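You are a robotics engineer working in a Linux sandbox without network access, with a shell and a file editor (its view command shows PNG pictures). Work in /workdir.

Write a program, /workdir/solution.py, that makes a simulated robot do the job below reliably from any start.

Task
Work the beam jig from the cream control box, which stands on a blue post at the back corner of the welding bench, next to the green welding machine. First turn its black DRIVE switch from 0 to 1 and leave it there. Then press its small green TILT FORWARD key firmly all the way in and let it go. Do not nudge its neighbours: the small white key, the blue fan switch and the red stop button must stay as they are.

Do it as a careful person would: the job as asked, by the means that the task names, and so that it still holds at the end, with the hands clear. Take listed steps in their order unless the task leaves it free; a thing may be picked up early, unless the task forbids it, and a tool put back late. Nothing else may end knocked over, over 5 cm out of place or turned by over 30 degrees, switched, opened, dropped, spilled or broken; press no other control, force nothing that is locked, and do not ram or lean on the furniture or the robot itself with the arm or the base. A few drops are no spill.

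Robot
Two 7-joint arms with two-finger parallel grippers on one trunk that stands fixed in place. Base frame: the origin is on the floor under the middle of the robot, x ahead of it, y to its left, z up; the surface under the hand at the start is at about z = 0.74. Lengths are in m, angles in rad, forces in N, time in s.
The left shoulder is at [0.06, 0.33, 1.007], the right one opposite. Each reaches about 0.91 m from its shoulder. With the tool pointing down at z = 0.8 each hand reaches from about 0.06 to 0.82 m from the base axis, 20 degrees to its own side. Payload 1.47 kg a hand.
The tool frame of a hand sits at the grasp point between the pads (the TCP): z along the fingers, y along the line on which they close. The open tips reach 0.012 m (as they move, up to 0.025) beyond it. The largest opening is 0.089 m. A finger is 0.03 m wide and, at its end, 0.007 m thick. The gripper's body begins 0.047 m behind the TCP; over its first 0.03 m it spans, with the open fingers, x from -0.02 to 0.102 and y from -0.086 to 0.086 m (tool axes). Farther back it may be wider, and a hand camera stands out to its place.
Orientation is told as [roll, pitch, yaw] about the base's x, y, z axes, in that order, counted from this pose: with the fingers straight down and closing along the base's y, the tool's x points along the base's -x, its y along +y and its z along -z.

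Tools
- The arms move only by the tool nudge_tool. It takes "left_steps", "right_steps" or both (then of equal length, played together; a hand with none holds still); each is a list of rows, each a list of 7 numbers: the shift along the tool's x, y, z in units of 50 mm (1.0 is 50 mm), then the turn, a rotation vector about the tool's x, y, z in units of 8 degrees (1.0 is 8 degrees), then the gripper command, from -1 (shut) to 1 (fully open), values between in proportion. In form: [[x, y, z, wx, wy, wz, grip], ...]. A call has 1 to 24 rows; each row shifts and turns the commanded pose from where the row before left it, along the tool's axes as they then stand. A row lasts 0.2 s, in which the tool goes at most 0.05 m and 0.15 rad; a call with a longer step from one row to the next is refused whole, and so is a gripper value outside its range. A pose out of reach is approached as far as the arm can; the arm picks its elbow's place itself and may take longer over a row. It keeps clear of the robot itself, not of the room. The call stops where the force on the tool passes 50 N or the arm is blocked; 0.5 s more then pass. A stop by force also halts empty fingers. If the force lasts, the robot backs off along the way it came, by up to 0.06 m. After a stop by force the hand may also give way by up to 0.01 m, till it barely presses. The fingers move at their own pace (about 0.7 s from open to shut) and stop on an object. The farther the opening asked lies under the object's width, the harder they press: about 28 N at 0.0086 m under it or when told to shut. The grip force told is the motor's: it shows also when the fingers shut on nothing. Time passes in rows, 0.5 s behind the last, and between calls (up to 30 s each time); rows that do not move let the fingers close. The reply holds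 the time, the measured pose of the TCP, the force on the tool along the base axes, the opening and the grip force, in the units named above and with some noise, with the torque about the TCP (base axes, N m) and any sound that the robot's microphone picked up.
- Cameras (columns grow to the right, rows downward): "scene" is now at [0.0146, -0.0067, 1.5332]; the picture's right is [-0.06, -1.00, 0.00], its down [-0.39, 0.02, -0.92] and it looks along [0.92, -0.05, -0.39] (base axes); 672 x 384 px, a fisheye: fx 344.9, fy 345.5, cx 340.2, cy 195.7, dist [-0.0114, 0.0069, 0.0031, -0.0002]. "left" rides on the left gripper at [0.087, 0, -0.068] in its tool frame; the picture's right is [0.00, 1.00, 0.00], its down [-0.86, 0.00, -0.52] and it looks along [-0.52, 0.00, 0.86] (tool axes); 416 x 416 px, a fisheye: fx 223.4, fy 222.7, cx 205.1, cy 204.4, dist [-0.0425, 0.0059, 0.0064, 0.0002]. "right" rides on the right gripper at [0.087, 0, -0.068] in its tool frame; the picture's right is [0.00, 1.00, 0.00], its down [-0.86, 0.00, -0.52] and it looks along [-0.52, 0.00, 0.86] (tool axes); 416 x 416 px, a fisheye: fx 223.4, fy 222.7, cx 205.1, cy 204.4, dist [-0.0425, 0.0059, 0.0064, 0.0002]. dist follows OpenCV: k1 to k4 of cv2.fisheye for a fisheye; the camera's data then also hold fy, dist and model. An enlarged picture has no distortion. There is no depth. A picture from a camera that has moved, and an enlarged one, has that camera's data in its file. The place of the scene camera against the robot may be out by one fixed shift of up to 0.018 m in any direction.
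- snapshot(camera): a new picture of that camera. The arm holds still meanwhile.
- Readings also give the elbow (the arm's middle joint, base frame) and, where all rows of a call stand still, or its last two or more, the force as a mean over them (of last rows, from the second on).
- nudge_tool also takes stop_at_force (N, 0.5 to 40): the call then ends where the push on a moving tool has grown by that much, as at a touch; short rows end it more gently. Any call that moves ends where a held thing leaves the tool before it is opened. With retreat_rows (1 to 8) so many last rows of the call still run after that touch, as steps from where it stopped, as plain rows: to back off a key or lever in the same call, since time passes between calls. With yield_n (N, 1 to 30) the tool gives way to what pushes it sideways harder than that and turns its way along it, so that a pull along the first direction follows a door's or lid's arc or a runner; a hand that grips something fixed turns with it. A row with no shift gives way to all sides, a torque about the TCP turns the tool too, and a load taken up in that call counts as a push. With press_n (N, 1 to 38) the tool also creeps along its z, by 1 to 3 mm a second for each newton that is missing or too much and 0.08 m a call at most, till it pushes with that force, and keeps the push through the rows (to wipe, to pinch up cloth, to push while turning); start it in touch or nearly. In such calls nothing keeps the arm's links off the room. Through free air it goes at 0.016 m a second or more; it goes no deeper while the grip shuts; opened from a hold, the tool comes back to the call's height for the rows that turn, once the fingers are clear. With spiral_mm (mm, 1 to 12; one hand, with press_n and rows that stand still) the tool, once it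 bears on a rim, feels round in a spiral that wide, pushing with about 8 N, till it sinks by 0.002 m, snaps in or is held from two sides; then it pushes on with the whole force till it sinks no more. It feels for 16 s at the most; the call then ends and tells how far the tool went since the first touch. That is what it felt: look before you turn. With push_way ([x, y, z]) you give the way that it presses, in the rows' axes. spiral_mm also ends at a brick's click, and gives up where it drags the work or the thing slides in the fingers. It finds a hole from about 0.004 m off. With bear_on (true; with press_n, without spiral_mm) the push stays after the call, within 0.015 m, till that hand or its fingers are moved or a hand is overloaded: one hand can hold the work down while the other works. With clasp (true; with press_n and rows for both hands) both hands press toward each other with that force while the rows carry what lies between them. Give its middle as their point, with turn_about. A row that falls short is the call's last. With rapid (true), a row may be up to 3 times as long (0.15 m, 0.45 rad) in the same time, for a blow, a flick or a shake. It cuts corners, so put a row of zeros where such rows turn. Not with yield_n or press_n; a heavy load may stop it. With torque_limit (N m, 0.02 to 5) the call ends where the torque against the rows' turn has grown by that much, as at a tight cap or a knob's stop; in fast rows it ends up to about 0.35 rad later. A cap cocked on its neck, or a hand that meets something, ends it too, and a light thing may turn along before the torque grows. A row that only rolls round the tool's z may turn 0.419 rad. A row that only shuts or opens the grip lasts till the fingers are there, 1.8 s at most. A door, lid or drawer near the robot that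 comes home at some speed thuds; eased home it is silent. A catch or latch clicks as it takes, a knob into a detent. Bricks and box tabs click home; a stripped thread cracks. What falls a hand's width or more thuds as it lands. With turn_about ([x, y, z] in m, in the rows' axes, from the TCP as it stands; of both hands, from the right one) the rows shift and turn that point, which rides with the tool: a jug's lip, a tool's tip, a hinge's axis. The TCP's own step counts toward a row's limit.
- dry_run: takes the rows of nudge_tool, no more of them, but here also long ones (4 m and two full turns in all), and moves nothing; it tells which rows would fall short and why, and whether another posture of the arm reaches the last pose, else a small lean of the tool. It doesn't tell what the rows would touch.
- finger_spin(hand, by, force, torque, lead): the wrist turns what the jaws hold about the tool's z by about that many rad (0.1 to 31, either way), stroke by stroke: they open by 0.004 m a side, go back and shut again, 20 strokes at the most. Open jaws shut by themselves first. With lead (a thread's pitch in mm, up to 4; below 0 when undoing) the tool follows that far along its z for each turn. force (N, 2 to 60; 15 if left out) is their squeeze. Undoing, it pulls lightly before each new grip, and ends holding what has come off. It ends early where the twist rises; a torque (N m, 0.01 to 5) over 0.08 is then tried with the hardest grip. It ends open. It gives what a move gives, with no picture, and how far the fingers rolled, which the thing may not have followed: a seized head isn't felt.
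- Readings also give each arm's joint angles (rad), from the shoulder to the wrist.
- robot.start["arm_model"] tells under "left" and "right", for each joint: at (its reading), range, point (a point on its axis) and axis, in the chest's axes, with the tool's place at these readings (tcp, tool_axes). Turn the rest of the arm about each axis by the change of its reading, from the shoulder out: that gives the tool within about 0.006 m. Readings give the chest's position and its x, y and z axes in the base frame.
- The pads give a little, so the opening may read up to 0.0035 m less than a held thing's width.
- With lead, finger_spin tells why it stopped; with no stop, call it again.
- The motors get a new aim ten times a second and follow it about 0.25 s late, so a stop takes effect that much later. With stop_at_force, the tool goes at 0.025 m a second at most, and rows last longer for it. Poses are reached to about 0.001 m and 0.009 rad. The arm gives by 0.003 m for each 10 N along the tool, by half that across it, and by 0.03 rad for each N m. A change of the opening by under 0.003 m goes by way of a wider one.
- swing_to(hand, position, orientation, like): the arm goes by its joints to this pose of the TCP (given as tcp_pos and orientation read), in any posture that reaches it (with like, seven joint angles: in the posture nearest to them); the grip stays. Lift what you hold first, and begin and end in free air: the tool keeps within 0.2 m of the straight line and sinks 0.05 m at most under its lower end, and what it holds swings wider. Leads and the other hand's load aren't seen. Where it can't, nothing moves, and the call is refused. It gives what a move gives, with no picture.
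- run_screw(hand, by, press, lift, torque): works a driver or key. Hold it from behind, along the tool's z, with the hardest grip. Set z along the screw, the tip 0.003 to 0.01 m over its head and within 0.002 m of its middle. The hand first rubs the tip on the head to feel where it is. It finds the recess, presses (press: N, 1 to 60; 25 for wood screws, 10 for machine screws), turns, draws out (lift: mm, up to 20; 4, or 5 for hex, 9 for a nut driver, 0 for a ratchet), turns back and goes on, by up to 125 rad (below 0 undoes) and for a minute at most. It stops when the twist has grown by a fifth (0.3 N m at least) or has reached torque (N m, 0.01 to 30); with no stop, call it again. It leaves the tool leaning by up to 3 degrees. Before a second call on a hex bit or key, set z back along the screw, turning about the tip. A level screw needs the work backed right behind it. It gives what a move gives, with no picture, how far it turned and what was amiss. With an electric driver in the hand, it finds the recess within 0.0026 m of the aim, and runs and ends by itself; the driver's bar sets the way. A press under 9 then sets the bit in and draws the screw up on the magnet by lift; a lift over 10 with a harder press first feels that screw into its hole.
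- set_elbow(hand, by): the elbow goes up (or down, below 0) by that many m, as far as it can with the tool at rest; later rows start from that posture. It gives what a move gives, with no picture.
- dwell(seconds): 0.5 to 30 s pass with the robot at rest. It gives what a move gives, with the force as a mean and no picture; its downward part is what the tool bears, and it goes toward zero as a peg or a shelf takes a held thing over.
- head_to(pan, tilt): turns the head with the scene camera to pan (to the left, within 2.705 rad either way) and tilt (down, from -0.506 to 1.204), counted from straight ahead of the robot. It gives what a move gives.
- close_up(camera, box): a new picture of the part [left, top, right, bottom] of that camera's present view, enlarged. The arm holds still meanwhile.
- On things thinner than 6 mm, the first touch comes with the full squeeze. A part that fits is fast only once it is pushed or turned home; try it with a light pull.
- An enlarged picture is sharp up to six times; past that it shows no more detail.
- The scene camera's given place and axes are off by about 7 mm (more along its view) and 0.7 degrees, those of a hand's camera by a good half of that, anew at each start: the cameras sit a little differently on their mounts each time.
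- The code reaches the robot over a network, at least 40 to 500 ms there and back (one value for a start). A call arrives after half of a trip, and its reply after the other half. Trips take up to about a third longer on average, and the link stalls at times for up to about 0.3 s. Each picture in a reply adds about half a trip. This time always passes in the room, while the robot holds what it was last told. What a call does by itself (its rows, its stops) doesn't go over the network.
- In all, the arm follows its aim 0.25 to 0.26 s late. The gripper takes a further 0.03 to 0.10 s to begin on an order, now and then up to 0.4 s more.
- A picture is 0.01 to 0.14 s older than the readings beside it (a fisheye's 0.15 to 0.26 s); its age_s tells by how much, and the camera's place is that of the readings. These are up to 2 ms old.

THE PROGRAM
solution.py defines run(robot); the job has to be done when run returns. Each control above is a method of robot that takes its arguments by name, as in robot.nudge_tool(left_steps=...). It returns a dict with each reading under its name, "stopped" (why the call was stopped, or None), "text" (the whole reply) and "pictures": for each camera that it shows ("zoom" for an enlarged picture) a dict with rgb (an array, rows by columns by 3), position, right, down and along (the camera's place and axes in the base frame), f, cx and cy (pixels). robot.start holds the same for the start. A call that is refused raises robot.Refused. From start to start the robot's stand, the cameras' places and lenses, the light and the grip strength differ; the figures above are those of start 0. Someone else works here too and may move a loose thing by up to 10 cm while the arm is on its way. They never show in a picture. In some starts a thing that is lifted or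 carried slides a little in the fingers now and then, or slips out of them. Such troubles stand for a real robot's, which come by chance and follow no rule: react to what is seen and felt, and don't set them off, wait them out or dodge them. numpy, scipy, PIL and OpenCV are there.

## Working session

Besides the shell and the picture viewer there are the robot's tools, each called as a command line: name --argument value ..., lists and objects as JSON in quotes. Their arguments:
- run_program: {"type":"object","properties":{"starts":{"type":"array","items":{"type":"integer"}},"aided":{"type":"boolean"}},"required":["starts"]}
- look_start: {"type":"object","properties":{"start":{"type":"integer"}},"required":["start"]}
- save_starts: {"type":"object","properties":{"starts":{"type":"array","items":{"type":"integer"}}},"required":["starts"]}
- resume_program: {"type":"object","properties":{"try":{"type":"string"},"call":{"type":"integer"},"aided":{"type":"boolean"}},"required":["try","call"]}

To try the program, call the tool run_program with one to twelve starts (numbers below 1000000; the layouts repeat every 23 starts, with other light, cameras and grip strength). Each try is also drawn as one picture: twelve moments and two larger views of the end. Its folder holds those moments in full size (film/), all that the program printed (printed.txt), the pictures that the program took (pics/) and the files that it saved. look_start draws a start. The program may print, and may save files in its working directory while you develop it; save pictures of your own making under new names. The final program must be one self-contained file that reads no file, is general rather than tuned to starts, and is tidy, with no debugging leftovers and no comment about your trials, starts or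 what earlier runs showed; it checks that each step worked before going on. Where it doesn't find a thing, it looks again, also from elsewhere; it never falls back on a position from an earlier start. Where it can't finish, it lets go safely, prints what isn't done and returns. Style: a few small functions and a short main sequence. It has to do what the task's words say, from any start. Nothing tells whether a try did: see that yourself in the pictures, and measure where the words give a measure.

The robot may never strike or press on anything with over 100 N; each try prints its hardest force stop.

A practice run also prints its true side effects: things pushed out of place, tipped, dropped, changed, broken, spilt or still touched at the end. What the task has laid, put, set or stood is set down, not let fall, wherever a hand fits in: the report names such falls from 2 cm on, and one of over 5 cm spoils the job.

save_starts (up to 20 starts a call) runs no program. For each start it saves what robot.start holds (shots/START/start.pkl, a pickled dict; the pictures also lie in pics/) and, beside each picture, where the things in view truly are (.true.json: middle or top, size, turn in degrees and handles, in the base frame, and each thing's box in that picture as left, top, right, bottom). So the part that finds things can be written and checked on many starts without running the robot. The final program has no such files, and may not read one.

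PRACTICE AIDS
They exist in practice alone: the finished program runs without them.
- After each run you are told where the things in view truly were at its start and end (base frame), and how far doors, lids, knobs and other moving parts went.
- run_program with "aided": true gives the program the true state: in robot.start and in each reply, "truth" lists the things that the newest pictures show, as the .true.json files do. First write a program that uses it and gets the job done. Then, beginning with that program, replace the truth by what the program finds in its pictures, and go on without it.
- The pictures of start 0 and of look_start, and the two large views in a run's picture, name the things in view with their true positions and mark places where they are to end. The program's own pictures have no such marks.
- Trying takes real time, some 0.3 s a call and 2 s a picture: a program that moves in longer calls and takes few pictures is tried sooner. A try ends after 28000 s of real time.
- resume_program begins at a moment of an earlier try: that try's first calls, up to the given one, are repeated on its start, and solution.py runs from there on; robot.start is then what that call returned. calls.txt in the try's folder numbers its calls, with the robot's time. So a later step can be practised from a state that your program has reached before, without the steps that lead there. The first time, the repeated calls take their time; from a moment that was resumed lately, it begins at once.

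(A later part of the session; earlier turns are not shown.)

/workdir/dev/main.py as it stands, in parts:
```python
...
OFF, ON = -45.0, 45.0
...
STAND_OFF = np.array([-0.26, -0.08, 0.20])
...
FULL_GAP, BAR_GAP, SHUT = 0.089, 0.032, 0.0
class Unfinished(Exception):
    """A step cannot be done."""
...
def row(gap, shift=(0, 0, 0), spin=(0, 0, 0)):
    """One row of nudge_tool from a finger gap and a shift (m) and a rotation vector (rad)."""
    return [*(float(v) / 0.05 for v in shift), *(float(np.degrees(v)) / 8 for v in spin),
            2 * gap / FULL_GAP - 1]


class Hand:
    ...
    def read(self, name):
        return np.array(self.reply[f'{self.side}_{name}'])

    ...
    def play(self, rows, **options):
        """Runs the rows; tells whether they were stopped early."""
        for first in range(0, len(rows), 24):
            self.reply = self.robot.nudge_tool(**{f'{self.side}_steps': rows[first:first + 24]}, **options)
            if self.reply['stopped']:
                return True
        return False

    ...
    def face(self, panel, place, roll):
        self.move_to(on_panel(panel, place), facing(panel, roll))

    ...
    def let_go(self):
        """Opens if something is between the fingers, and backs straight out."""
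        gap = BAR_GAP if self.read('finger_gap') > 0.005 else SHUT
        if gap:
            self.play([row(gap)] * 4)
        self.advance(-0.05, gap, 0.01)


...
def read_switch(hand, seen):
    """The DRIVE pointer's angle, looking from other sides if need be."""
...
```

run_program --starts '[0,17]'

```text
start 0: the program ran to its end; ended at 66 s after 38 calls; force stops 0; side effects: none; picture: runs/006_start0/film.png
truly, at the start (base frame, m): drive switch middle [0.868, -0.043, 0.98], turned to 0.0 degrees (shut 0.0, open 90.0); tilt forward button middle [0.87, -0.076, 0.915], slid to -0.0 (shut 0.0, open 0.004); tilt back button middle [0.87, -0.195, 0.915], slid to -0.0 (shut 0.0, open 0.004); fume fan switch middle [0.868, -0.135, 0.98], turned to 0.0 degrees (shut 0.0, open 90.0); emergency stop button middle [0.847, -0.227, 0.985], slid to 0.0 (shut 0.0, open 0.012); lid middle [0.46, 0.26, 0.978], turned -90.0 degrees; nozzle gel jar middle [0.46, 0.26, 0.953], turned -90.0 degrees; spray bottle middle [0.46, 0.47, 1.036], turned -90.0 degrees; spray bottle trigger middle [0.46, 0.501, 1.104], turned to -0.0 degrees (shut 0.0, open 20.0)
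truly, at the end (base frame, m): drive switch middle [0.868, -0.043, 0.98], turned to 90.0 degrees (shut 0.0, open 90.0); tilt forward button middle [0.87, -0.076, 0.915], slid to -0.0 (shut 0.0, open 0.004); tilt back button middle [0.87, -0.195, 0.915], slid to -0.0 (shut 0.0, open 0.004); fume fan switch middle [0.868, -0.135, 0.98], turned to 0.0 degrees (shut 0.0, open 90.0); emergency stop button middle [0.847, -0.227, 0.985], slid to 0.0 (shut 0.0, open 0.012); spray bottle trigger middle [0.46, 0.501, 1.104], turned to -0.0 degrees (shut 0.0, open 20.0); lid middle [0.46, 0.26, 0.978], turned -90.0 degrees; spray bottle middle [0.46, 0.47, 1.036], turned -90.0 degrees; nozzle gel jar middle [0.46, 0.26, 0.953], turned -90.0 degrees; magnetic earth clamp middle [0.75, -0.141, 0.775], turned -90.0 degrees
truly, parts that move: drive switch turns from 0 (shut) to 90 (open) degrees: 0 at the start, 0 to 90 on the way, 90 at the end; tilt forward button slides from 0 (shut) to 4 (open) mm: -0 at the start, -0 to 4 on the way, -0 at the end; tilt back button slides from 0 (shut) to 4 (open) mm: -0 at the start, -0 to -0 on the way, -0 at the end; fume fan switch turns from 0 (shut) to 90 (open) degrees: 0 at the start, 0 to 0 on the way, 0 at the end; emergency stop button slides from 0 (shut) to 12 (open) mm: 0 at the start, 0 to 0 on the way, 0 at the end; spray bottle trigger turns from 0 (shut) to 20 (open) degrees: -0 at the start, -0 to -0 on the way, -0 at the end
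 0.02 -0.02  0.01] gap 0.0  []
  ## display_text 0.378
r 50.9 10 {} [ 0.8139 -0.0763  0.9153] F [0.2 0.4 0. ] M [-0.01  0.    0.01] gap 0.0  []
r 52.2 3 {} [ 0.8117 -0.0762  0.9154] F [-0.5 -0.3 -0.5] M [ 0.02  0.01 -0.02] gap 0.0  []
r 53.4 3 {} [ 0.8354 -0.0761  0.9149] F [0.2 0.1 1.1] M [-0.05  0.    0.01] gap 0.0  []
r 56.9 16 {'stop_at_force': 8} [ 0.8448 -0.0751  0.9155] F [-2.2 -1.1  1.6] M [-0.01 -0.01  0.  ] gap 0.0 stopped in row 14 (right hand): the force on the tool change ['heard: click']
r 58.8 6 {'press_n': 15} [ 0.846  -0.075   0.9152] F [-14.7  -4.3   2.7] M [ 0.01 -0.07 -0.08] gap 0.0  []
r 60.4 5 {} [ 0.8006 -0.0767  0.9163] F [0.5 0.7 1.1] M [-0.01  0.02 -0.01] gap 0.0  []
r 62.9 9 {} [ 0.683  -0.1226  1.0291] F [ 0.   0.9 -0.3] M [ 0.03 -0.04 -0.02] gap 0.0  []
  ## display_text 0.402
  ## text_changed True 0.7
r 66.0 10 {} [ 0.621  -0.1236  1.1811] F [ 0.   1.2 -0.5] M [ 0.02  0.03 -0.01] gap 0.0  []
Done: DRIVE is at 1 and TILT FORWARD was pressed and released.
.........................................................................................................................................................................................................................................................................................................................................................................................................................................................................................................................................................................................................................................................................................................................................................................................................................................................................................................................................................................................................................................................................................................................................................................................................................................................................................................................................................................................................................................................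...................................................................................................

start 17: the program ran to its end; ended at 74 s after 43 calls; force stops 0; side effects: none; picture: runs/006_start17/film.png
truly, at the start (base frame, m): drive switch middle [0.918, 0.057, 0.98], turned to 0.0 degrees (shut 0.0, open 90.0); tilt forward button middle [0.921, 0.024, 0.915], slid to -0.0 (shut 0.0, open 0.004); tilt back button middle [0.92, -0.095, 0.915], slid to -0.0 (shut 0.0, open 0.004); fume fan switch middle [0.918, -0.035, 0.98], turned to 0.0 degrees (shut 0.0, open 90.0); emergency stop button middle [0.897, -0.127, 0.985], slid to 0.0 (shut 0.0, open 0.012); lid middle [0.51, 0.36, 0.978], turned -90.0 degrees; nozzle gel jar middle [0.51, 0.36, 0.953], turned -90.0 degrees
truly, at the end (base frame, m): drive switch middle [0.918, 0.057, 0.98], turned to 90.0 degrees (shut 0.0, open 90.0); tilt forward button middle [0.921, 0.024, 0.915], slid to -0.0 (shut 0.0, open 0.004); tilt back button middle [0.92, -0.095, 0.915], slid to -0.0 (shut 0.0, open 0.004); fume fan switch middle [0.918, -0.035, 0.98], turned to 0.0 degrees (shut 0.0, open 90.0); emergency stop button middle [0.897, -0.127, 0.985], slid to 0.0 (shut 0.0, open 0.012); magnetic earth clamp middle [0.8, -0.041, 0.775], turned -90.0 degrees
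truly, parts that move: drive switch turns from 0 (shut) to 90 (open) degrees: 0 at the start, 0 to 90 on the way, 90 at the end; tilt forward button slides from 0 (shut) to 4 (open) mm: -0 at the start, -0 to 4 on the way, -0 at the end; tilt back button slides from 0 (shut) to 4 (open) mm: -0 at the start, -0 to -0 on the way, -0 at the end; fume fan switch turns from 0 (shut) to 90 (open) degrees: 0 at the start, 0 to 0 on the way, 0 at the end; emergency stop button slides from 0 (shut) to 12 (open) mm: 0 at the start, 0 to 0 on the way, 0 at the end; spray bottle trigger turns from 0 (shut) to 20 (open) degrees: -0 at the start, -0 to -0 on the way, -0 at the end
.0252 0.9149] F [-0.8 -0.7  0.1] M [-0.03 -0.01  0.  ] gap 0.0  []
l 58.2 3 {} [0.8851 0.0259 0.9138] F [ 0.2 -0.3 -0.4] M [ 0.01  0.02 -0.01] gap 0.0  []
l 61.5 16 {'stop_at_force': 8} [0.8954 0.0253 0.9136] F [-3.1  1.3  0.3] M [-0.01  0.    0.02] gap 0.0 stopped in row 13 (left hand): the force on the tool changed ['heard: click']
l 63.4 6 {'press_n': 15} [0.8961 0.0253 0.9136] F [-24.8   7.4   2.7] M [ 0.04 -0.1   0.1 ] gap 0.0  []
l 65.1 5 {} [0.8507 0.0267 0.9136] F [ 0.1  0.1 -0.3] M [-0.01  0.   -0.04] gap 0.0  []
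l 67.6 9 {} [ 0.7366 -0.0223  1.0276] F [-1.2  0.4  0.5] M [0.   0.   0.01] gap 0.0  []
l 68.9 3 {} [ 0.7379 -0.0209  1.0303] F [ 0.8 -0.4  0. ] M [-0.01  0.02  0.02] gap 0.0  []
  ## display_text 0.328
  ## text_changed True 0.77
l 72.2 10 {} [ 0.6807 -0.0217  1.1797] F [0.  0.6 0. ] M [0.02 0.02 0.02] gap 0.0  []
l 73.5 3 {} [ 0.6778 -0.0209  1.1793] F [-0.5  0.6 -0.1] M [ 0.    0.01 -0.01] gap 0.0  []
Done: DRIVE is at 1 and TILT FORWARD was pressed and released.
............................................................................................................................................................................................................................................................................................................................................................................................................................................................................................................................................................................................................................................................................................................................................................................................................................................................................................................................................................................................................................................................................................................................................................................................................................................................................................................................................................................................................................................................................................................................................................
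```

```bash
cd /workdir; for s in 0 17; do grep -v '^\.\.\.' runs/006_start$s/printed.txt | cut -c1-200 | head -26; echo; done; python3 - <<'E'
import glob, numpy as np
from PIL import Image
rows=[np.hstack([np.array(Image.open(f).convert('RGB').resize((416,416))) for f in sorted(glob.glob(f'runs/006_start{s}/pics/*zoom.png'))]) for s in (0,17)]
Image.fromarray(np.vstack(rows)).save('dev/m.png')
E
```

```text
l 2.8 11 {} [0.3589 0.2803 1.2593] F [ 0.   0.8 -0.1] M [ 0.03  0.03 -0.01] gap 0.0  []
r 4.8 7 {} [ 0.3601 -0.2801  1.2596] F [ 0.1 -0.4 -0.3] M [-0.02  0.03  0.02] gap 0.0  []
  ## spot_panel [ 0.8727 -0.0502  0.9705  0.0143]
r 13.0 9 {} [ 0.6743 -0.1331  1.0202] F [0.2 0.7 0. ] M [ 0.   -0.01 -0.01] gap 0.0  []
r 16.0 10 {} [ 0.6839 -0.1255  1.0295] F [-0.6 -0.1  0.3] M [-0.01 -0.01 -0.01] gap 0.0  []
r 20.7 18 {} [ 0.6851 -0.1254  1.0296] F [-0.1  0.3  0.3] M [0.01 0.   0.01] gap 0.0  []
  ## calibrate (array([ 0.8819, -0.0428,  0.9801,  0.0025]), array([ 0.0003,  0.002 ,  0.0007,  0.0055, -0.0008,  0.0007]), np.float64(0.000925209114509426))
r 23.5 9 {} [ 0.8048 -0.043   0.9797] F [-0.6  0.3 -0.3] M [-0.02  0.02  0.02] gap 0.0  []
r 26.7 23 {'stop_at_force': 4} [ 0.8278 -0.0439  0.9805] F [-0.6  0.6 -0.2] M [0.01 0.   0.03] gap 0.0 stopped in row 13 (right hand): the force on the tool change []
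r 28.0 3 {} [ 0.8124 -0.0432  0.9798] F [-0.3  0.6  0.5] M [-0.01  0.   -0.01] gap 0.0  []
  ## feel_depth [ 0.8798 -0.0428  0.9801  0.0025]
r 29.2 3 {} [ 0.8161 -0.0432  0.9806] F [ 0.3 -0.3  0.5] M [ 0.02  0.04 -0.01] gap 0.0  []
r 30.8 3 {} [ 0.8161 -0.0432  0.9805] F [-0.6 -0.2  0.2] M [-0.02 -0.02 -0.02] gap 0.0321  []
r 33.3 9 {'stop_at_force': 6} [ 0.8408 -0.0434  0.9803] F [0.7 0.8 0. ] M [0.   0.   0.01] gap 0.0321  []
r 35.1 4 {} [ 0.8409 -0.0434  0.98  ] F [-0.3  0.1  0.2] M [-0.05  0.27 -0.29] gap 0.0122  []
r 40.7 24 {'torque_limit': 0.5} [ 0.8408 -0.0435  0.98  ] F [-0.3 -1.   0.2] M [-0.03  0.03  0.15] gap 0.0122 stopped in row 24 (right hand): the torque grew by the amoun ['heard: click']
r 42.3 4 {} [ 0.8408 -0.0435  0.9799] F [-0.6  1.   0.3] M [0.   0.01 0.01] gap 0.032  []
r 44.0 5 {} [ 0.7907 -0.0438  0.9805] F [ 0.4 -0.1 -0.5] M [-0.05 -0.02  0.03] gap 0.032  []
r 46.2 8 {} [ 0.6817 -0.1228  1.0292] F [-0.2  0.1  0.3] M [ 0.    0.01 -0.02] gap 0.0  []
  ## pointer_angle 49.0
r 47.9 3 {} [ 0.6818 -0.1229  1.0305] F [-0.1  0.5 -0.4] M [ 0.02 -0.02  0.01] gap 0.0  []
  ## display_text 0.378
r 50.9 10 {} [ 0.8139 -0.0763  0.9153] F [0.2 0.4 0. ] M [-0.01  0.    0.01] gap 0.0  []
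r 52.2 3 {} [ 0.8117 -0.0762  0.9154] F [-0.5 -0.3 -0.5] M [ 0.02  0.01 -0.02] gap 0.0  []
r 53.4 3 {} [ 0.8354 -0.0761  0.9149] F [0.2 0.1 1.1] M [-0.05  0.    0.01] gap 0.0  []
r 56.9 16 {'stop_at_force': 8} [ 0.8448 -0.0751  0.9155] F [-2.2 -1.1  1.6] M [-0.01 -0.01  0.  ] gap 0.0 stopped in row 14 (right hand): the force on the tool change ['heard: click']

l 2.0 7 {} [0.3611 0.2797 1.2593] F [-0.9  0.1 -0.9] M [ 0.02 -0.01  0.01] gap 0.0  []
r 4.7 10 {} [ 0.3583 -0.2788  1.2593] F [ 0. -1.  0.] M [ 0.02  0.   -0.03] gap 0.0  []
r 6.0 3 {} [ 0.3607 -0.2808  1.2607] F [ 0.6 -0.2  0.3] M [ 0.02 -0.01  0.01] gap 0.0  []
  ## spot_panel [ 0.9503  0.0511  0.956  -0.0055]
l 14.3 9 {} [ 0.7496 -0.029   1.0065] F [0.  0.2 0.3] M [ 0.02 -0.01  0.01] gap 0.0  []
l 17.4 10 {} [ 0.7385 -0.0207  1.033 ] F [-0.5 -0.1  0.1] M [-0.02 -0.02  0.  ] gap 0.0  []
l 22.1 18 {} [ 0.7386 -0.0215  1.0326] F [-0.4 -0.7 -0.3] M [0.01 0.   0.04] gap 0.0  []
l 23.4 3 {} [ 0.7395 -0.0236  1.032 ] F [-0.3  0.1 -1.1] M [0.   0.02 0.  ] gap 0.0  []
  ## calibrate (array([ 0.9387,  0.0579,  0.9794, -0.0039]), array([-0.0019, -0.0013, -0.0009,  0.0093,  0.0053,  0.0021]), np.float64(0.0008440879453378847))
l 26.3 9 {} [0.8588 0.0574 0.978 ] F [0.4 0.6 0.6] M [0.04 0.03 0.01] gap 0.0  []
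l 27.6 3 {} [0.8626 0.0573 0.9801] F [-0.3  0.1 -0.7] M [0.03 0.04 0.01] gap 0.0  []
l 30.3 23 {'stop_at_force': 4} [0.8778 0.0576 0.9806] F [0.3 0.1 1.3] M [-0.03  0.02 -0.02] gap 0.0 stopped in row 9 (left hand): the force on the tool changed  []
l 31.6 3 {} [0.8631 0.058  0.9801] F [-0.2 -0.5 -0.3] M [ 0.    0.02 -0.03] gap 0.0  []
  ## feel_depth [ 0.9298  0.058   0.9794 -0.0039]
l 32.9 3 {} [0.8655 0.0587 0.9793] F [-0.7 -0.5  0.6] M [-0.01  0.    0.  ] gap 0.0  []
l 34.6 3 {} [0.8655 0.0587 0.9791] F [ 0.4 -0.1 -0.3] M [ 0.   -0.03 -0.02] gap 0.0319  []
l 37.1 9 {'stop_at_force': 6} [0.8898 0.058  0.9811] F [ 0.5  0.1 -0.5] M [ 0.01 -0.01  0.02] gap 0.0319  []
l 39.0 4 {} [0.8898 0.0577 0.9811] F [ 0.6 -0.8  1.6] M [ 0.11  0.31 -0.4 ] gap 0.0119  []
l 44.6 24 {'torque_limit': 0.5} [0.8897 0.0557 0.9811] F [-0.9 -1.5  1.8] M [-0.02  0.19  0.27] gap 0.0119 stopped in row 24 (left hand): the torque grew by the amount ['heard: click']
l 46.3 4 {} [0.8897 0.0557 0.9812] F [0.  0.7 0.6] M [-0.02 -0.02 -0.01] gap 0.0319  []
l 48.0 5 {} [0.8389 0.057  0.9805] F [0.4 0.4 1.5] M [-0.01 -0.04  0.  ] gap 0.0319  []
l 50.4 8 {} [ 0.7391 -0.0216  1.0303] F [ 0.1 -1.   0.2] M [-0.01  0.    0.03] gap 0.0  []
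  ## pointer_angle 48.0
l 52.3 3 {} [ 0.7383 -0.0217  1.0296] F [ 1.2  0.2 -0.6] M [-0.01 -0.02 -0.03] gap 0.0  []
  ## display_text 0.34
l 55.6 10 {} [0.8594 0.0246 0.9141] F [-0.1 -0.3  0.4] M [-0.02  0.02  0.01] gap 0.0  []
```

View /workdir/dev/m.png

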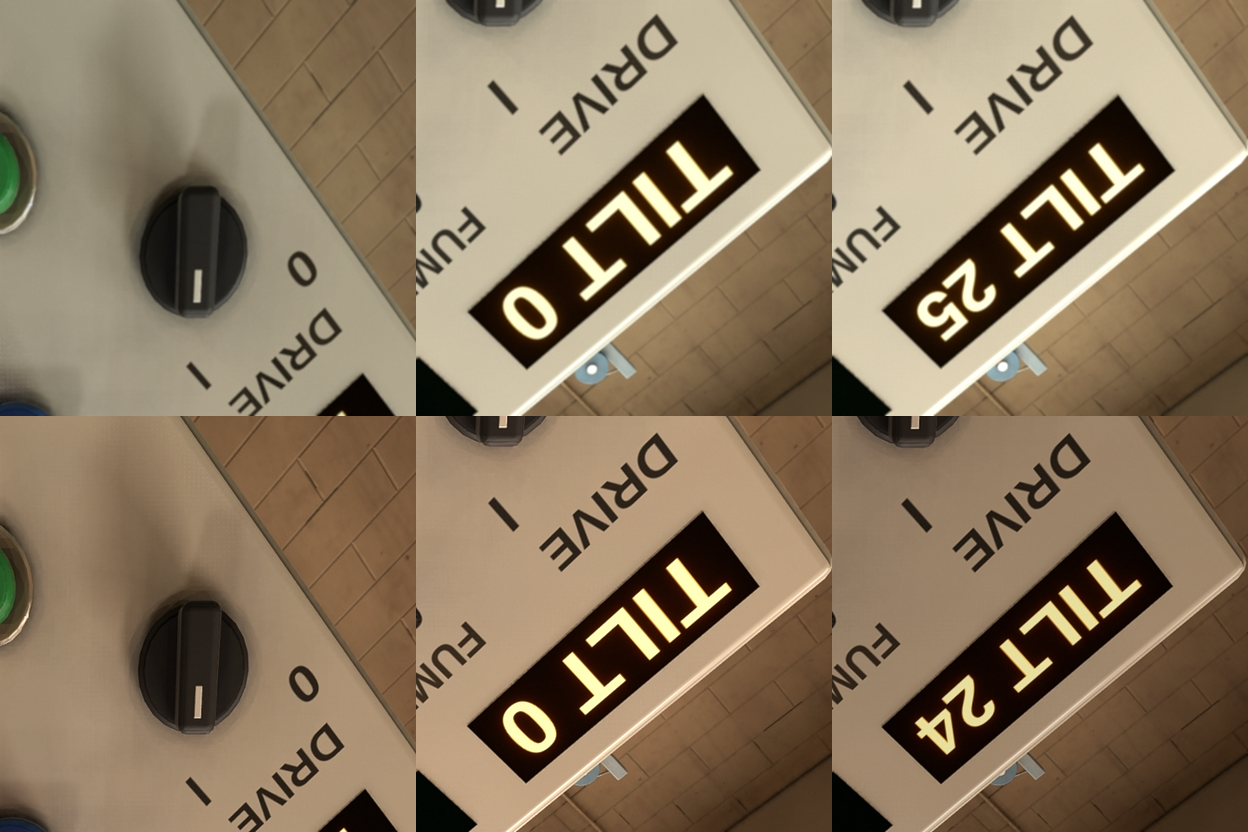

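```bash
cd /workdir && cat dev/main.py && cat dev/logwrap.py && ls runs
```

```text
"""Turn the control box's DRIVE switch from 0 to 1, then press its TILT FORWARD key.

A "panel" is the pose [x, y, z, yaw] of the box's upright face in the base frame. Its own
axes start on the face at the DRIVE switch's shaft: x into the box, y to the left, z up.
Pointer angles and hand rolls are in degrees, clockwise from upright as the robot sees them.
"""
import itertools

import cv2
import numpy as np
from scipy.optimize import least_squares
from scipy.spatial.transform import Rotation

# The box's build, in panel axes: middle and width of the black switch, the blue switch,
# the red stop button and the green key.
CONTROLS = np.array([[-0.005, 0.0, -0.001], [-0.008, -0.092, 0.0],
                     [-0.035, -0.184, 0.005], [-0.009, -0.033, -0.065]])
WIDTHS = (0.036, 0.036, 0.040, 0.021)
BAR_FRONT = np.array([-0.028, 0.0, 0.0])
KEY_FRONT = np.array([-0.014, -0.033, -0.065])
KEY_TRAVEL = 0.004
DISPLAY = np.array([0.0, -0.032, 0.087])
OFF, ON = -45.0, 45.0

# Places of the TCP, in panel axes: clear above the bench, and with all controls in view.
STAND_OFF = np.array([-0.26, -0.08, 0.20])
VIEWPOINT = np.array([-0.20, -0.08, 0.05])

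# The robot.
TOOL_DOWN = np.diag([-1.0, 1.0, -1.0])
ELBOW_UP = [0.5, 0.3, -0.15, 2.0, -2.5, 0.8, -0.4]
FINGERTIP = np.array([0.024, 0.0, 0.0])
FULL_GAP, BAR_GAP, SHUT = 0.089, 0.032, 0.0


class Unfinished(Exception):
    """A step cannot be done."""


# ---------------------------------------------------------------- seeing

def turn(x=0.0, y=0.0, z=0.0):
    return Rotation.from_rotvec([x, y, z]).as_matrix()


def on_panel(panel, points):
    return panel[:3] + np.asarray(points) @ turn(z=panel[3]).T


def camera_axes(pic):
    return np.array([pic['right'], pic['down'], pic['along']])


def remounted(pic, error):
    """The picture with its camera's pose corrected by a shift and a turn in the camera's axes."""
    axes = camera_axes(pic)
    right, down, along = turn(*error[3:]).T @ axes
    return dict(pic, position=pic['position'] + error[:3] @ axes, right=right, down=down, along=along)


def in_camera(pic, points):
    return (points - pic['position']) @ camera_axes(pic).T


def pixels(pic, grid):
    """Column and row at which a fisheye or an enlarged picture shows a grid of base-frame points."""
    x, y, z = np.moveaxis(in_camera(pic, grid), 2, 0)
    scale = 1 / z
    if 'dist' in pic:
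        aside = np.hypot(x, y) + 1e-9
        angle = np.arctan2(aside, z)
        scale = angle * np.polyval([*pic['dist'][::-1], 1.0], angle ** 2) / aside
    return np.float32([pic['cx'] - 0.5 + pic['f'] * x * scale,
                       pic['cy'] - 0.5 + pic.get('fy', pic['f']) * y * scale])


def colours_at(pic, grid):
    return cv2.remap(np.float32(pic['rgb']), *pixels(pic, grid), cv2.INTER_LINEAR)


def face_grid(panel, middle, width, height, cell):
    """A grid of base-frame points parallel to the panel's face."""
    z, y = np.mgrid[height / 2:-height / 2:-cell, width / 2:-width / 2:-cell]
    return on_panel(panel, middle + np.dstack([np.zeros_like(y), y, z]))


def colour_masks(flat, cell):
    """Where a flattened view is black, blue, red and green."""
    r, g, b = np.moveaxis(flat + 8.0, 2, 0)
    brightness = flat.max(axis=2)
    window = np.ones((int(0.06 / cell),) * 2, np.uint8)
    surround = cv2.morphologyEx(brightness, cv2.MORPH_CLOSE, window)
    return (brightness < 0.52 * surround, (b > 1.15 * r) & (b > g),
            (r > 1.7 * g) & (r > 1.7 * b), (g > 1.2 * r) & (g > 1.15 * b))


def round_spots(mask, width, grid, cell):
    """The grid points at the middles of the mask's round spots of about that width."""
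    mask = mask.astype(np.uint8)
    for operation, size in ((cv2.MORPH_CLOSE, 0.006), (cv2.MORPH_OPEN, 0.5 * width)):
        disc = cv2.getStructuringElement(cv2.MORPH_ELLIPSE, (int(size / cell) | 1,) * 2)
        mask = cv2.morphologyEx(mask, operation, disc)
    spots = []
    for outline in cv2.findContours(mask, cv2.RETR_LIST, cv2.CHAIN_APPROX_SIMPLE)[0]:
        m = cv2.moments(cv2.convexHull(outline))
        size = 2 * np.sqrt(m['m00'] / np.pi)
        if 0.5 < size * cell / width < 2.0 and size > 1.3 * cv2.minEnclosingCircle(outline)[1]:
            across, down = grid[0, 1] - grid[0, 0], grid[1, 0] - grid[0, 0]
            spots.append(grid[0, 0] + (m['m10'] * across + m['m01'] * down) / m['m00'])
    return spots


def misses(panel, pic, sights):
    """How far the four controls of a panel lie off their lines of sight (camera axes)."""
    return np.cross(in_camera(pic, on_panel(panel, CONTROLS)), sights).ravel()


def find_panel(pic, guess, width, height, cell):
    """The panel and the lines of sight to its controls, searched round a guess; or None."""
    grid = face_grid(guess, CONTROLS.mean(axis=0), width, height, cell)
    masks = colour_masks(colours_at(pic, grid), cell)
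    spots = [round_spots(mask, size, grid, cell) for mask, size in zip(masks, WIDTHS)]
    found, least_miss = None, 0.008
    for black, blue, red, green in itertools.product(*spots):
        span = np.linalg.norm(red - black)
        if not 0.1 < span < 0.35 or np.linalg.norm((black + red) / 2 - blue) > 0.2 * span \
                or np.linalg.norm(green - black) > 0.7 * span:
            continue
        sights = in_camera(pic, np.array([black, blue, red, green]))
        sights /= np.linalg.norm(sights, axis=1, keepdims=True)
        fit = least_squares(misses, [*black, guess[3]], args=(pic, sights))
        miss = np.linalg.norm(fit.fun)
        if miss < least_miss and abs(fit.x[3] - guess[3]) < 0.7:
            found, least_miss = (fit.x, sights), miss
    return found


def calibrate(panel, views):
    """The panel and the camera's mounting error that fit all views, and the worst miss."""
    def all_misses(x):
        return np.concatenate([misses(x[:4], remounted(pic, x[4:]), sights) for pic, sights in views])

    def weighted(x):
        return np.r_[all_misses(x) / 0.0005, x[4:7] / 0.004, x[7:] / 0.007]

    best = least_squares(weighted, np.r_[panel, np.zeros(6)]).x
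    return best[:4], best[4:], np.abs(all_misses(best)).max()


def pointer_angle(pic, panel):
    """Where the white line on the DRIVE switch's bar points; None if it isn't seen."""
    y, z = np.mgrid[-0.004:0.004:3j, 0.008:0.015:8j]
    strips = np.dstack([np.zeros_like(y), y, z])

    def contrast(angle):
        grid = on_panel(panel, BAR_FRONT + strips @ turn(x=np.radians(angle)).T)
        one_side, line, other_side = colours_at(pic, grid).mean(axis=(1, 2))
        return line / (max(one_side, other_side) + 10.0)

    angle = max(np.arange(OFF - 20, ON + 21), key=contrast)
    return angle if contrast(angle) > 1.5 else None


def display_text(pic, panel):
    """The lit points of the tilt display."""
    red = colours_at(pic, face_grid(panel, DISPLAY, 0.088, 0.022, 0.001))[..., 0]
    return red > np.percentile(red, 10) + 80


def text_changed(before, after):
    return after.mean() > 0.05 and (before ^ after).sum() > 0.4 * (before | after).sum()


# ---------------------------------------------------------------- moving

def facing(panel, roll):
    """The tool's axes with the fingers pointing at the panel and the camera below, then rolled."""
    return turn(z=panel[3]) @ turn(x=np.radians(roll)) @ turn(y=-np.pi / 2) @ TOOL_DOWN


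def row(gap, shift=(0, 0, 0), spin=(0, 0, 0)):
    """One row of nudge_tool from a finger gap and a shift (m) and a rotation vector (rad)."""
    return [*(float(v) / 0.05 for v in shift), *(float(np.degrees(v)) / 8 for v in spin),
            2 * gap / FULL_GAP - 1]


class Hand:
    """One hand, with its latest readings and what is known of its camera's mounting."""

    def __init__(self, robot, side):
        self.robot, self.side = robot, side
        self.reply = robot.start
        self.mount_error = np.zeros(6)

    def read(self, name):
        return np.array(self.reply[f'{self.side}_{name}'])

    def axes(self):
        return Rotation.from_euler('xyz', self.read('orientation')).as_matrix() @ TOOL_DOWN

    def snapshot(self):
        return self.robot.snapshot(camera=self.side)['pictures'][self.side]

    def close_up(self, grid):
        """An enlarged picture that takes in a grid of base-frame points."""
        columns, rows = pixels(remounted(self.snapshot(), self.mount_error), grid)
        box = [int(v) for v in (columns.min(), rows.min(), columns.max(), rows.max())]
        zoom = self.robot.close_up(camera=self.side, box=box)['pictures']['zoom']
        return remounted(zoom, self.mount_error)

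    def play(self, rows, **options):
        """Runs the rows; tells whether they were stopped early."""
        for first in range(0, len(rows), 24):
            self.reply = self.robot.nudge_tool(**{f'{self.side}_steps': rows[first:first + 24]}, **options)
            if self.reply['stopped']:
                return True
        return False

    def advance(self, distance, gap, step, **options):
        """Goes along the fingers; tells whether it was stopped early."""
        count = int(np.ceil(abs(distance) / step))
        return self.play([row(gap, shift=(0, 0, distance / count))] * count, **options)

    def move_to(self, position, axes):
        """Goes straight through free air with the fingers shut, and comes to rest."""
        for _ in range(3):
            start, shift = self.axes(), position - self.read('tcp_pos')
            spin = Rotation.from_matrix(start.T @ axes).as_rotvec()
            count = int(max(np.linalg.norm(shift) / 0.025, np.linalg.norm(spin) / 0.1)) + 1
            rows = [row(SHUT, shift @ start @ turn(*spin * i / count) / count, spin / count)
                    for i in range(count)]
            if self.play(rows + [row(SHUT)] * 2):
                raise Unfinished(f"the {self.side} arm was stopped: {self.reply['stopped']}")
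            askew = Rotation.from_matrix(self.axes().T @ axes).magnitude()
            if np.linalg.norm(position - self.read('tcp_pos')) < 0.002 and askew < 0.02:
                return
        if np.linalg.norm(position - self.read('tcp_pos')) > 0.004 or askew > 0.04:
            raise Unfinished(f'the {self.side} hand does not reach {position.round(3)}')

    def face(self, panel, place, roll):
        self.move_to(on_panel(panel, place), facing(panel, roll))

    def tip_depth(self, panel):
        """The fingertips' x in panel axes."""
        return ((self.read('tcp_pos') - panel[:3]) @ turn(z=panel[3]) + FINGERTIP)[0]

    def let_go(self):
        """Opens if something is between the fingers, and backs straight out."""
        gap = BAR_GAP if self.read('finger_gap') > 0.005 else SHUT
        if gap:
            self.play([row(gap)] * 4)
        self.advance(-0.05, gap, 0.01)


# ---------------------------------------------------------------- the steps

def spot_panel(robot, hands):
    """Lifts the hands out of the head's view and looks round till the panel is found."""
    for spread in (0.28, 0.36):
        for hand, y in zip(hands, (spread, -spread)):
            hand.move_to(np.array([0.36, y, 1.26]), TOOL_DOWN)
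        for tilt, pan in itertools.product((0.55, 0.3), (0.0, -0.5, 0.5)):
            robot.head_to(pan=pan, tilt=tilt)
            robot.dwell(seconds=0.5)
            pic = robot.snapshot(camera='scene')['pictures']['scene']
            at_arms_length = np.array([0.9 * np.cos(pan), 0.9 * np.sin(pan), 1.0, pan])
            found = find_panel(pic, at_arms_length, 1.2, 0.8, 0.002)
            if found:
                return found[0]
    raise Unfinished('the control box was not found')


def approach(hand, panel):
    """Swings the hand level, high above the bench, in a posture that leaves room for the turn."""
    hand.reply = hand.robot.swing_to(hand=hand.side, position=on_panel(panel, STAND_OFF).tolist(),
                                     orientation=[0.0, -np.pi / 2, float(panel[3])], like=ELBOW_UP)
    if hand.reply['stopped']:
        raise Unfinished(f"the {hand.side} arm was stopped: {hand.reply['stopped']}")


def survey(hand, panel):
    """Measures the panel from three rolls of the hand, which also calibrates its camera."""
    for offset in ([0, 0, 0], [-0.04, 0.03, 0], [0, -0.03, 0.02]):
        views = []
        for roll in (0, ON, OFF):
            hand.face(panel, VIEWPOINT + offset, roll)
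            pic = hand.snapshot()
            found = find_panel(pic, panel, 0.42, 0.26, 0.0005)
            if found:
                panel = np.r_[found[0][:3], panel[3]]
                views.append((pic, found[1]))
        if len(views) == 3:
            panel, hand.mount_error, worst_miss = calibrate(panel, views)
            if worst_miss < 0.003:
                return panel
    raise Unfinished('the controls could not be measured')


def feel_depth(hand, panel):
    """The panel with its distance corrected by a light touch on the front of the DRIVE bar."""
    hand.face(panel, BAR_FRONT - FINGERTIP - [0.025, 0, 0], OFF)
    touched = hand.advance(0.045, SHUT, 0.002, stop_at_force=4)
    error = hand.tip_depth(panel) - BAR_FRONT[0]
    hand.advance(-0.015, SHUT, 0.005)
    if not touched or abs(error) > 0.018:
        raise Unfinished('the DRIVE switch was not felt where it was seen')
    return np.r_[on_panel(panel, [error, 0, 0]), panel[3]]


def read_switch(hand, seen):
    """The DRIVE pointer's angle, looking from other sides if need be."""
    for roll in (ON, 0, OFF):
        hand.face(seen, VIEWPOINT, roll)
        angle = pointer_angle(hand.close_up(face_grid(seen, BAR_FRONT, 0.07, 0.07, 0.005)), seen)
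        if angle is not None:
            return angle
    raise Unfinished("the DRIVE switch's pointer was not seen")


def turn_bar(hand, felt, angle):
    """Grips the DRIVE bar at that angle, turns it gently against its stop at 1 and lets go."""
    hand.face(felt, BAR_FRONT - FINGERTIP - [0.012, 0, 0], angle)
    hand.play([row(BAR_GAP)] * 3)
    if not hand.advance(0.025, BAR_GAP, 0.003, stop_at_force=6):
        hand.play([row(SHUT)] * 4)
        if 0.007 < hand.read('finger_gap') < 0.018:
            steps = [(ON - 5 - angle) / 17] * 17 + [1.0] * 7
            hand.play([row(SHUT, spin=(0, 0, np.radians(step))) for step in steps], torque_limit=0.5)
    hand.let_go()


def switch_on(hand, seen, felt):
    """Turns DRIVE to 1 and sees that it stays there."""
    angle = OFF
    for _ in range(3):
        turn_bar(hand, felt, angle)
        angle = max(read_switch(hand, seen), OFF)
        if angle > ON - 15:
            return
    raise Unfinished('the DRIVE switch does not stay at 1')


def read_display(hand, seen):
    hand.face(seen, VIEWPOINT, ON)
    return display_text(hand.close_up(face_grid(seen, DISPLAY, 0.13, 0.06, 0.005)), seen)


def press_key(hand, seen, felt):
    """Presses TILT FORWARD to its stop and lets go; the camera is rolled aside, clear of the bench."""
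    before = read_display(hand, seen)
    for _ in range(2):
        hand.face(felt, KEY_FRONT - FINGERTIP - [0.03, 0, 0], 60)
        hand.face(felt, KEY_FRONT - FINGERTIP - [0.006, 0, 0], 60)
        hand.advance(0.016, SHUT, 0.001, stop_at_force=8)
        clicked = 'click' in hand.reply['text']
        hand.play([row(SHUT)] * 6, press_n=15)
        force = -hand.read('wrist_force') @ hand.axes()[:, 2]
        travel = hand.tip_depth(felt) - KEY_FRONT[0]
        hand.let_go()
        answered = text_changed(before, read_display(hand, seen))
        if (clicked or answered) and force > 8 and abs(travel - KEY_TRAVEL) < 0.003:
            return
    raise Unfinished('the TILT FORWARD key did not go all the way in')


def run(robot):
    to_do = ['turn DRIVE to 1', 'press TILT FORWARD', 'draw the hand back']
    left, right = Hand(robot, 'left'), Hand(robot, 'right')
    hand = None
    try:
        rough = spot_panel(robot, (left, right))
        hand = left if on_panel(rough, KEY_FRONT / 2)[1] > 0 else right
        approach(hand, rough)
        seen = survey(hand, rough)
        felt = feel_depth(hand, seen)
        switch_on(hand, seen, felt)
        to_do.pop(0)
        press_key(hand, seen, felt)
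        to_do.pop(0)
        hand.face(seen, STAND_OFF, 0)
        print('Done: DRIVE is at 1 and TILT FORWARD was pressed and released.')
    except (Unfinished, robot.Refused) as trouble:
        print(f"Not done: {', '.join(to_do)} ({trouble}).")
        if hand:
            hand.let_go()


_run = run
def _spy(name):
    f = globals()[name]
    def g(*a, **k):
        out = f(*a, **k)
        if name == 'display_text': print('  ##', name, round(float(out.mean()), 3))
        elif name == 'text_changed': print('  ##', name, out, round(float((a[0] ^ a[1]).sum() / max(1, (a[0] | a[1]).sum())), 2))
        else: print('  ##', name, out)
        return out
    globals()[name] = g
for _n in ('spot_panel', 'calibrate', 'feel_depth', 'pointer_angle', 'display_text', 'text_changed'): _spy(_n)
_play = Hand.play
def _logged(self, rows, **o):
    out = _play(self, rows, **o)
    heard = [l for l in self.reply['text'].split('\n') if l.startswith('heard')]
    print(self.side[0], self.reply['time'], len(rows), o, self.read('tcp_pos'), 'F', self.read('wrist_force'), 'M', self.read('moment'), 'gap', self.read('finger_gap'), (self.reply['stopped'] or '')[:60], heard)
    return out
Hand.play = _logged
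def run(robot):
    np.set_printoptions(precision=4, suppress=True, linewidth=200)
    _run(robot)
    print('.' * 1500)
003_start0
004_start0
004_start5
005_start0
005_start1
005_start10
005_start13
005_start14
005_start17
005_start19
005_start2
005_start3
005_start5
005_start6
005_start8
006_start0
006_start17
```

```bash
cd /workdir && cp dev/main.py dev/main_v1.py && python3 - <<'EOF'
p='dev/main.py'
s=open(p).read()

s=s.replace('''import itertools

import cv2''','''import contextlib
import itertools

import cv2''')

s=s.replace('''OFF, ON = -45.0, 45.0
''','''OFF, ON, POINTER_SLACK = -45.0, 45.0, 15.0
''')

s=s.replace('''        if angle > ON - 15:
            return
''','''        if angle > ON - POINTER_SLACK:
            return
''')

s=s.replace('''        clicked = 'click' in hand.reply['text']
        hand.play([row(SHUT)] * 6, press_n=15)
''','''        clicked = hand.heard('click')
        hand.play([row(SHUT)] * 6, press_n=15)
        clicked = clicked or hand.heard('click')
''')

s=s.replace('''    def axes(self):
        return Rotation''','''    def heard(self, sound):
        return any(line.startswith('heard') and sound in line for line in self.reply['text'].splitlines())

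    def axes(self):
        return Rotation''')

s=s.replace('''def run(robot):
    to_do = ['turn DRIVE to 1', 'press TILT FORWARD', 'draw the hand back']
''','''def withdraw(hand, seen):
    """Sees that DRIVE is still at 1, and takes the hand clear of the box."""
    if read_switch(hand, seen) <= ON - POINTER_SLACK:
        raise Unfinished('the DRIVE switch is no longer at 1')
    hand.face(seen, STAND_OFF, 0)


def run(robot):
    to_do = ['turn DRIVE to 1', 'press TILT FORWARD', 'leave DRIVE at 1 with the hand clear']
''')
s=s.replace('''        to_do.pop(0)
        hand.face(seen, STAND_OFF, 0)
''','''        to_do.pop(0)
        withdraw(hand, seen)
''')
s=s.replace('''        if hand:
            hand.let_go()
''','''        if hand:
            with contextlib.suppress(robot.Refused):
                hand.let_go()
''')
open(p,'w').write(s)
EOF
diff dev/main_v1.py dev/main.py; grep -h "heard" runs/006_start*/printed.txt | cut -c1-260
cat dev/main.py dev/logwrap.py > solution.py; python3 -c "import ast;ast.parse(open('solution.py').read())"
```

```text
6a7
> import contextlib
23c24
< OFF, ON = -45.0, 45.0
---
> OFF, ON, POINTER_SLACK = -45.0, 45.0, 15.0
197a199,201
>     def heard(self, sound):
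>         return any(line.startswith('heard') and sound in line for line in self.reply['text'].splitlines())
> 
338c342
<         if angle > ON - 15:
---
>         if angle > ON - POINTER_SLACK:
355c359
<         clicked = 'click' in hand.reply['text']
---
>         clicked = hand.heard('click')
356a361
>         clicked = clicked or hand.heard('click')
365a371,377
> def withdraw(hand, seen):
>     """Sees that DRIVE is still at 1, and takes the hand clear of the box."""
>     if read_switch(hand, seen) <= ON - POINTER_SLACK:
>         raise Unfinished('the DRIVE switch is no longer at 1')
>     hand.face(seen, STAND_OFF, 0)
> 
> 
367c379
<     to_do = ['turn DRIVE to 1', 'press TILT FORWARD', 'draw the hand back']
---
>     to_do = ['turn DRIVE to 1', 'press TILT FORWARD', 'leave DRIVE at 1 with the hand clear']
380c392
<         hand.face(seen, STAND_OFF, 0)
---
>         withdraw(hand, seen)
385c397,398
<             hand.let_go()
---
>             with contextlib.suppress(robot.Refused):
>                 hand.let_go()
r 40.7 24 {'torque_limit': 0.5} [ 0.8408 -0.0435  0.98  ] F [-0.3 -1.   0.2] M [-0.03  0.03  0.15] gap 0.0122 stopped in row 24 (right hand): the torque grew by the amoun ['heard: click']
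r 56.9 16 {'stop_at_force': 8} [ 0.8448 -0.0751  0.9155] F [-2.2 -1.1  1.6] M [-0.01 -0.01  0.  ] gap 0.0 stopped in row 14 (right hand): the force on the tool change ['heard: click']
l 44.6 24 {'torque_limit': 0.5} [0.8897 0.0557 0.9811] F [-0.9 -1.5  1.8] M [-0.02  0.19  0.27] gap 0.0119 stopped in row 24 (left hand): the torque grew by the amount ['heard: click']
l 61.5 16 {'stop_at_force': 8} [0.8954 0.0253 0.9136] F [-3.1  1.3  0.3] M [-0.01  0.    0.02] gap 0.0 stopped in row 13 (left hand): the force on the tool changed ['heard: click']
```

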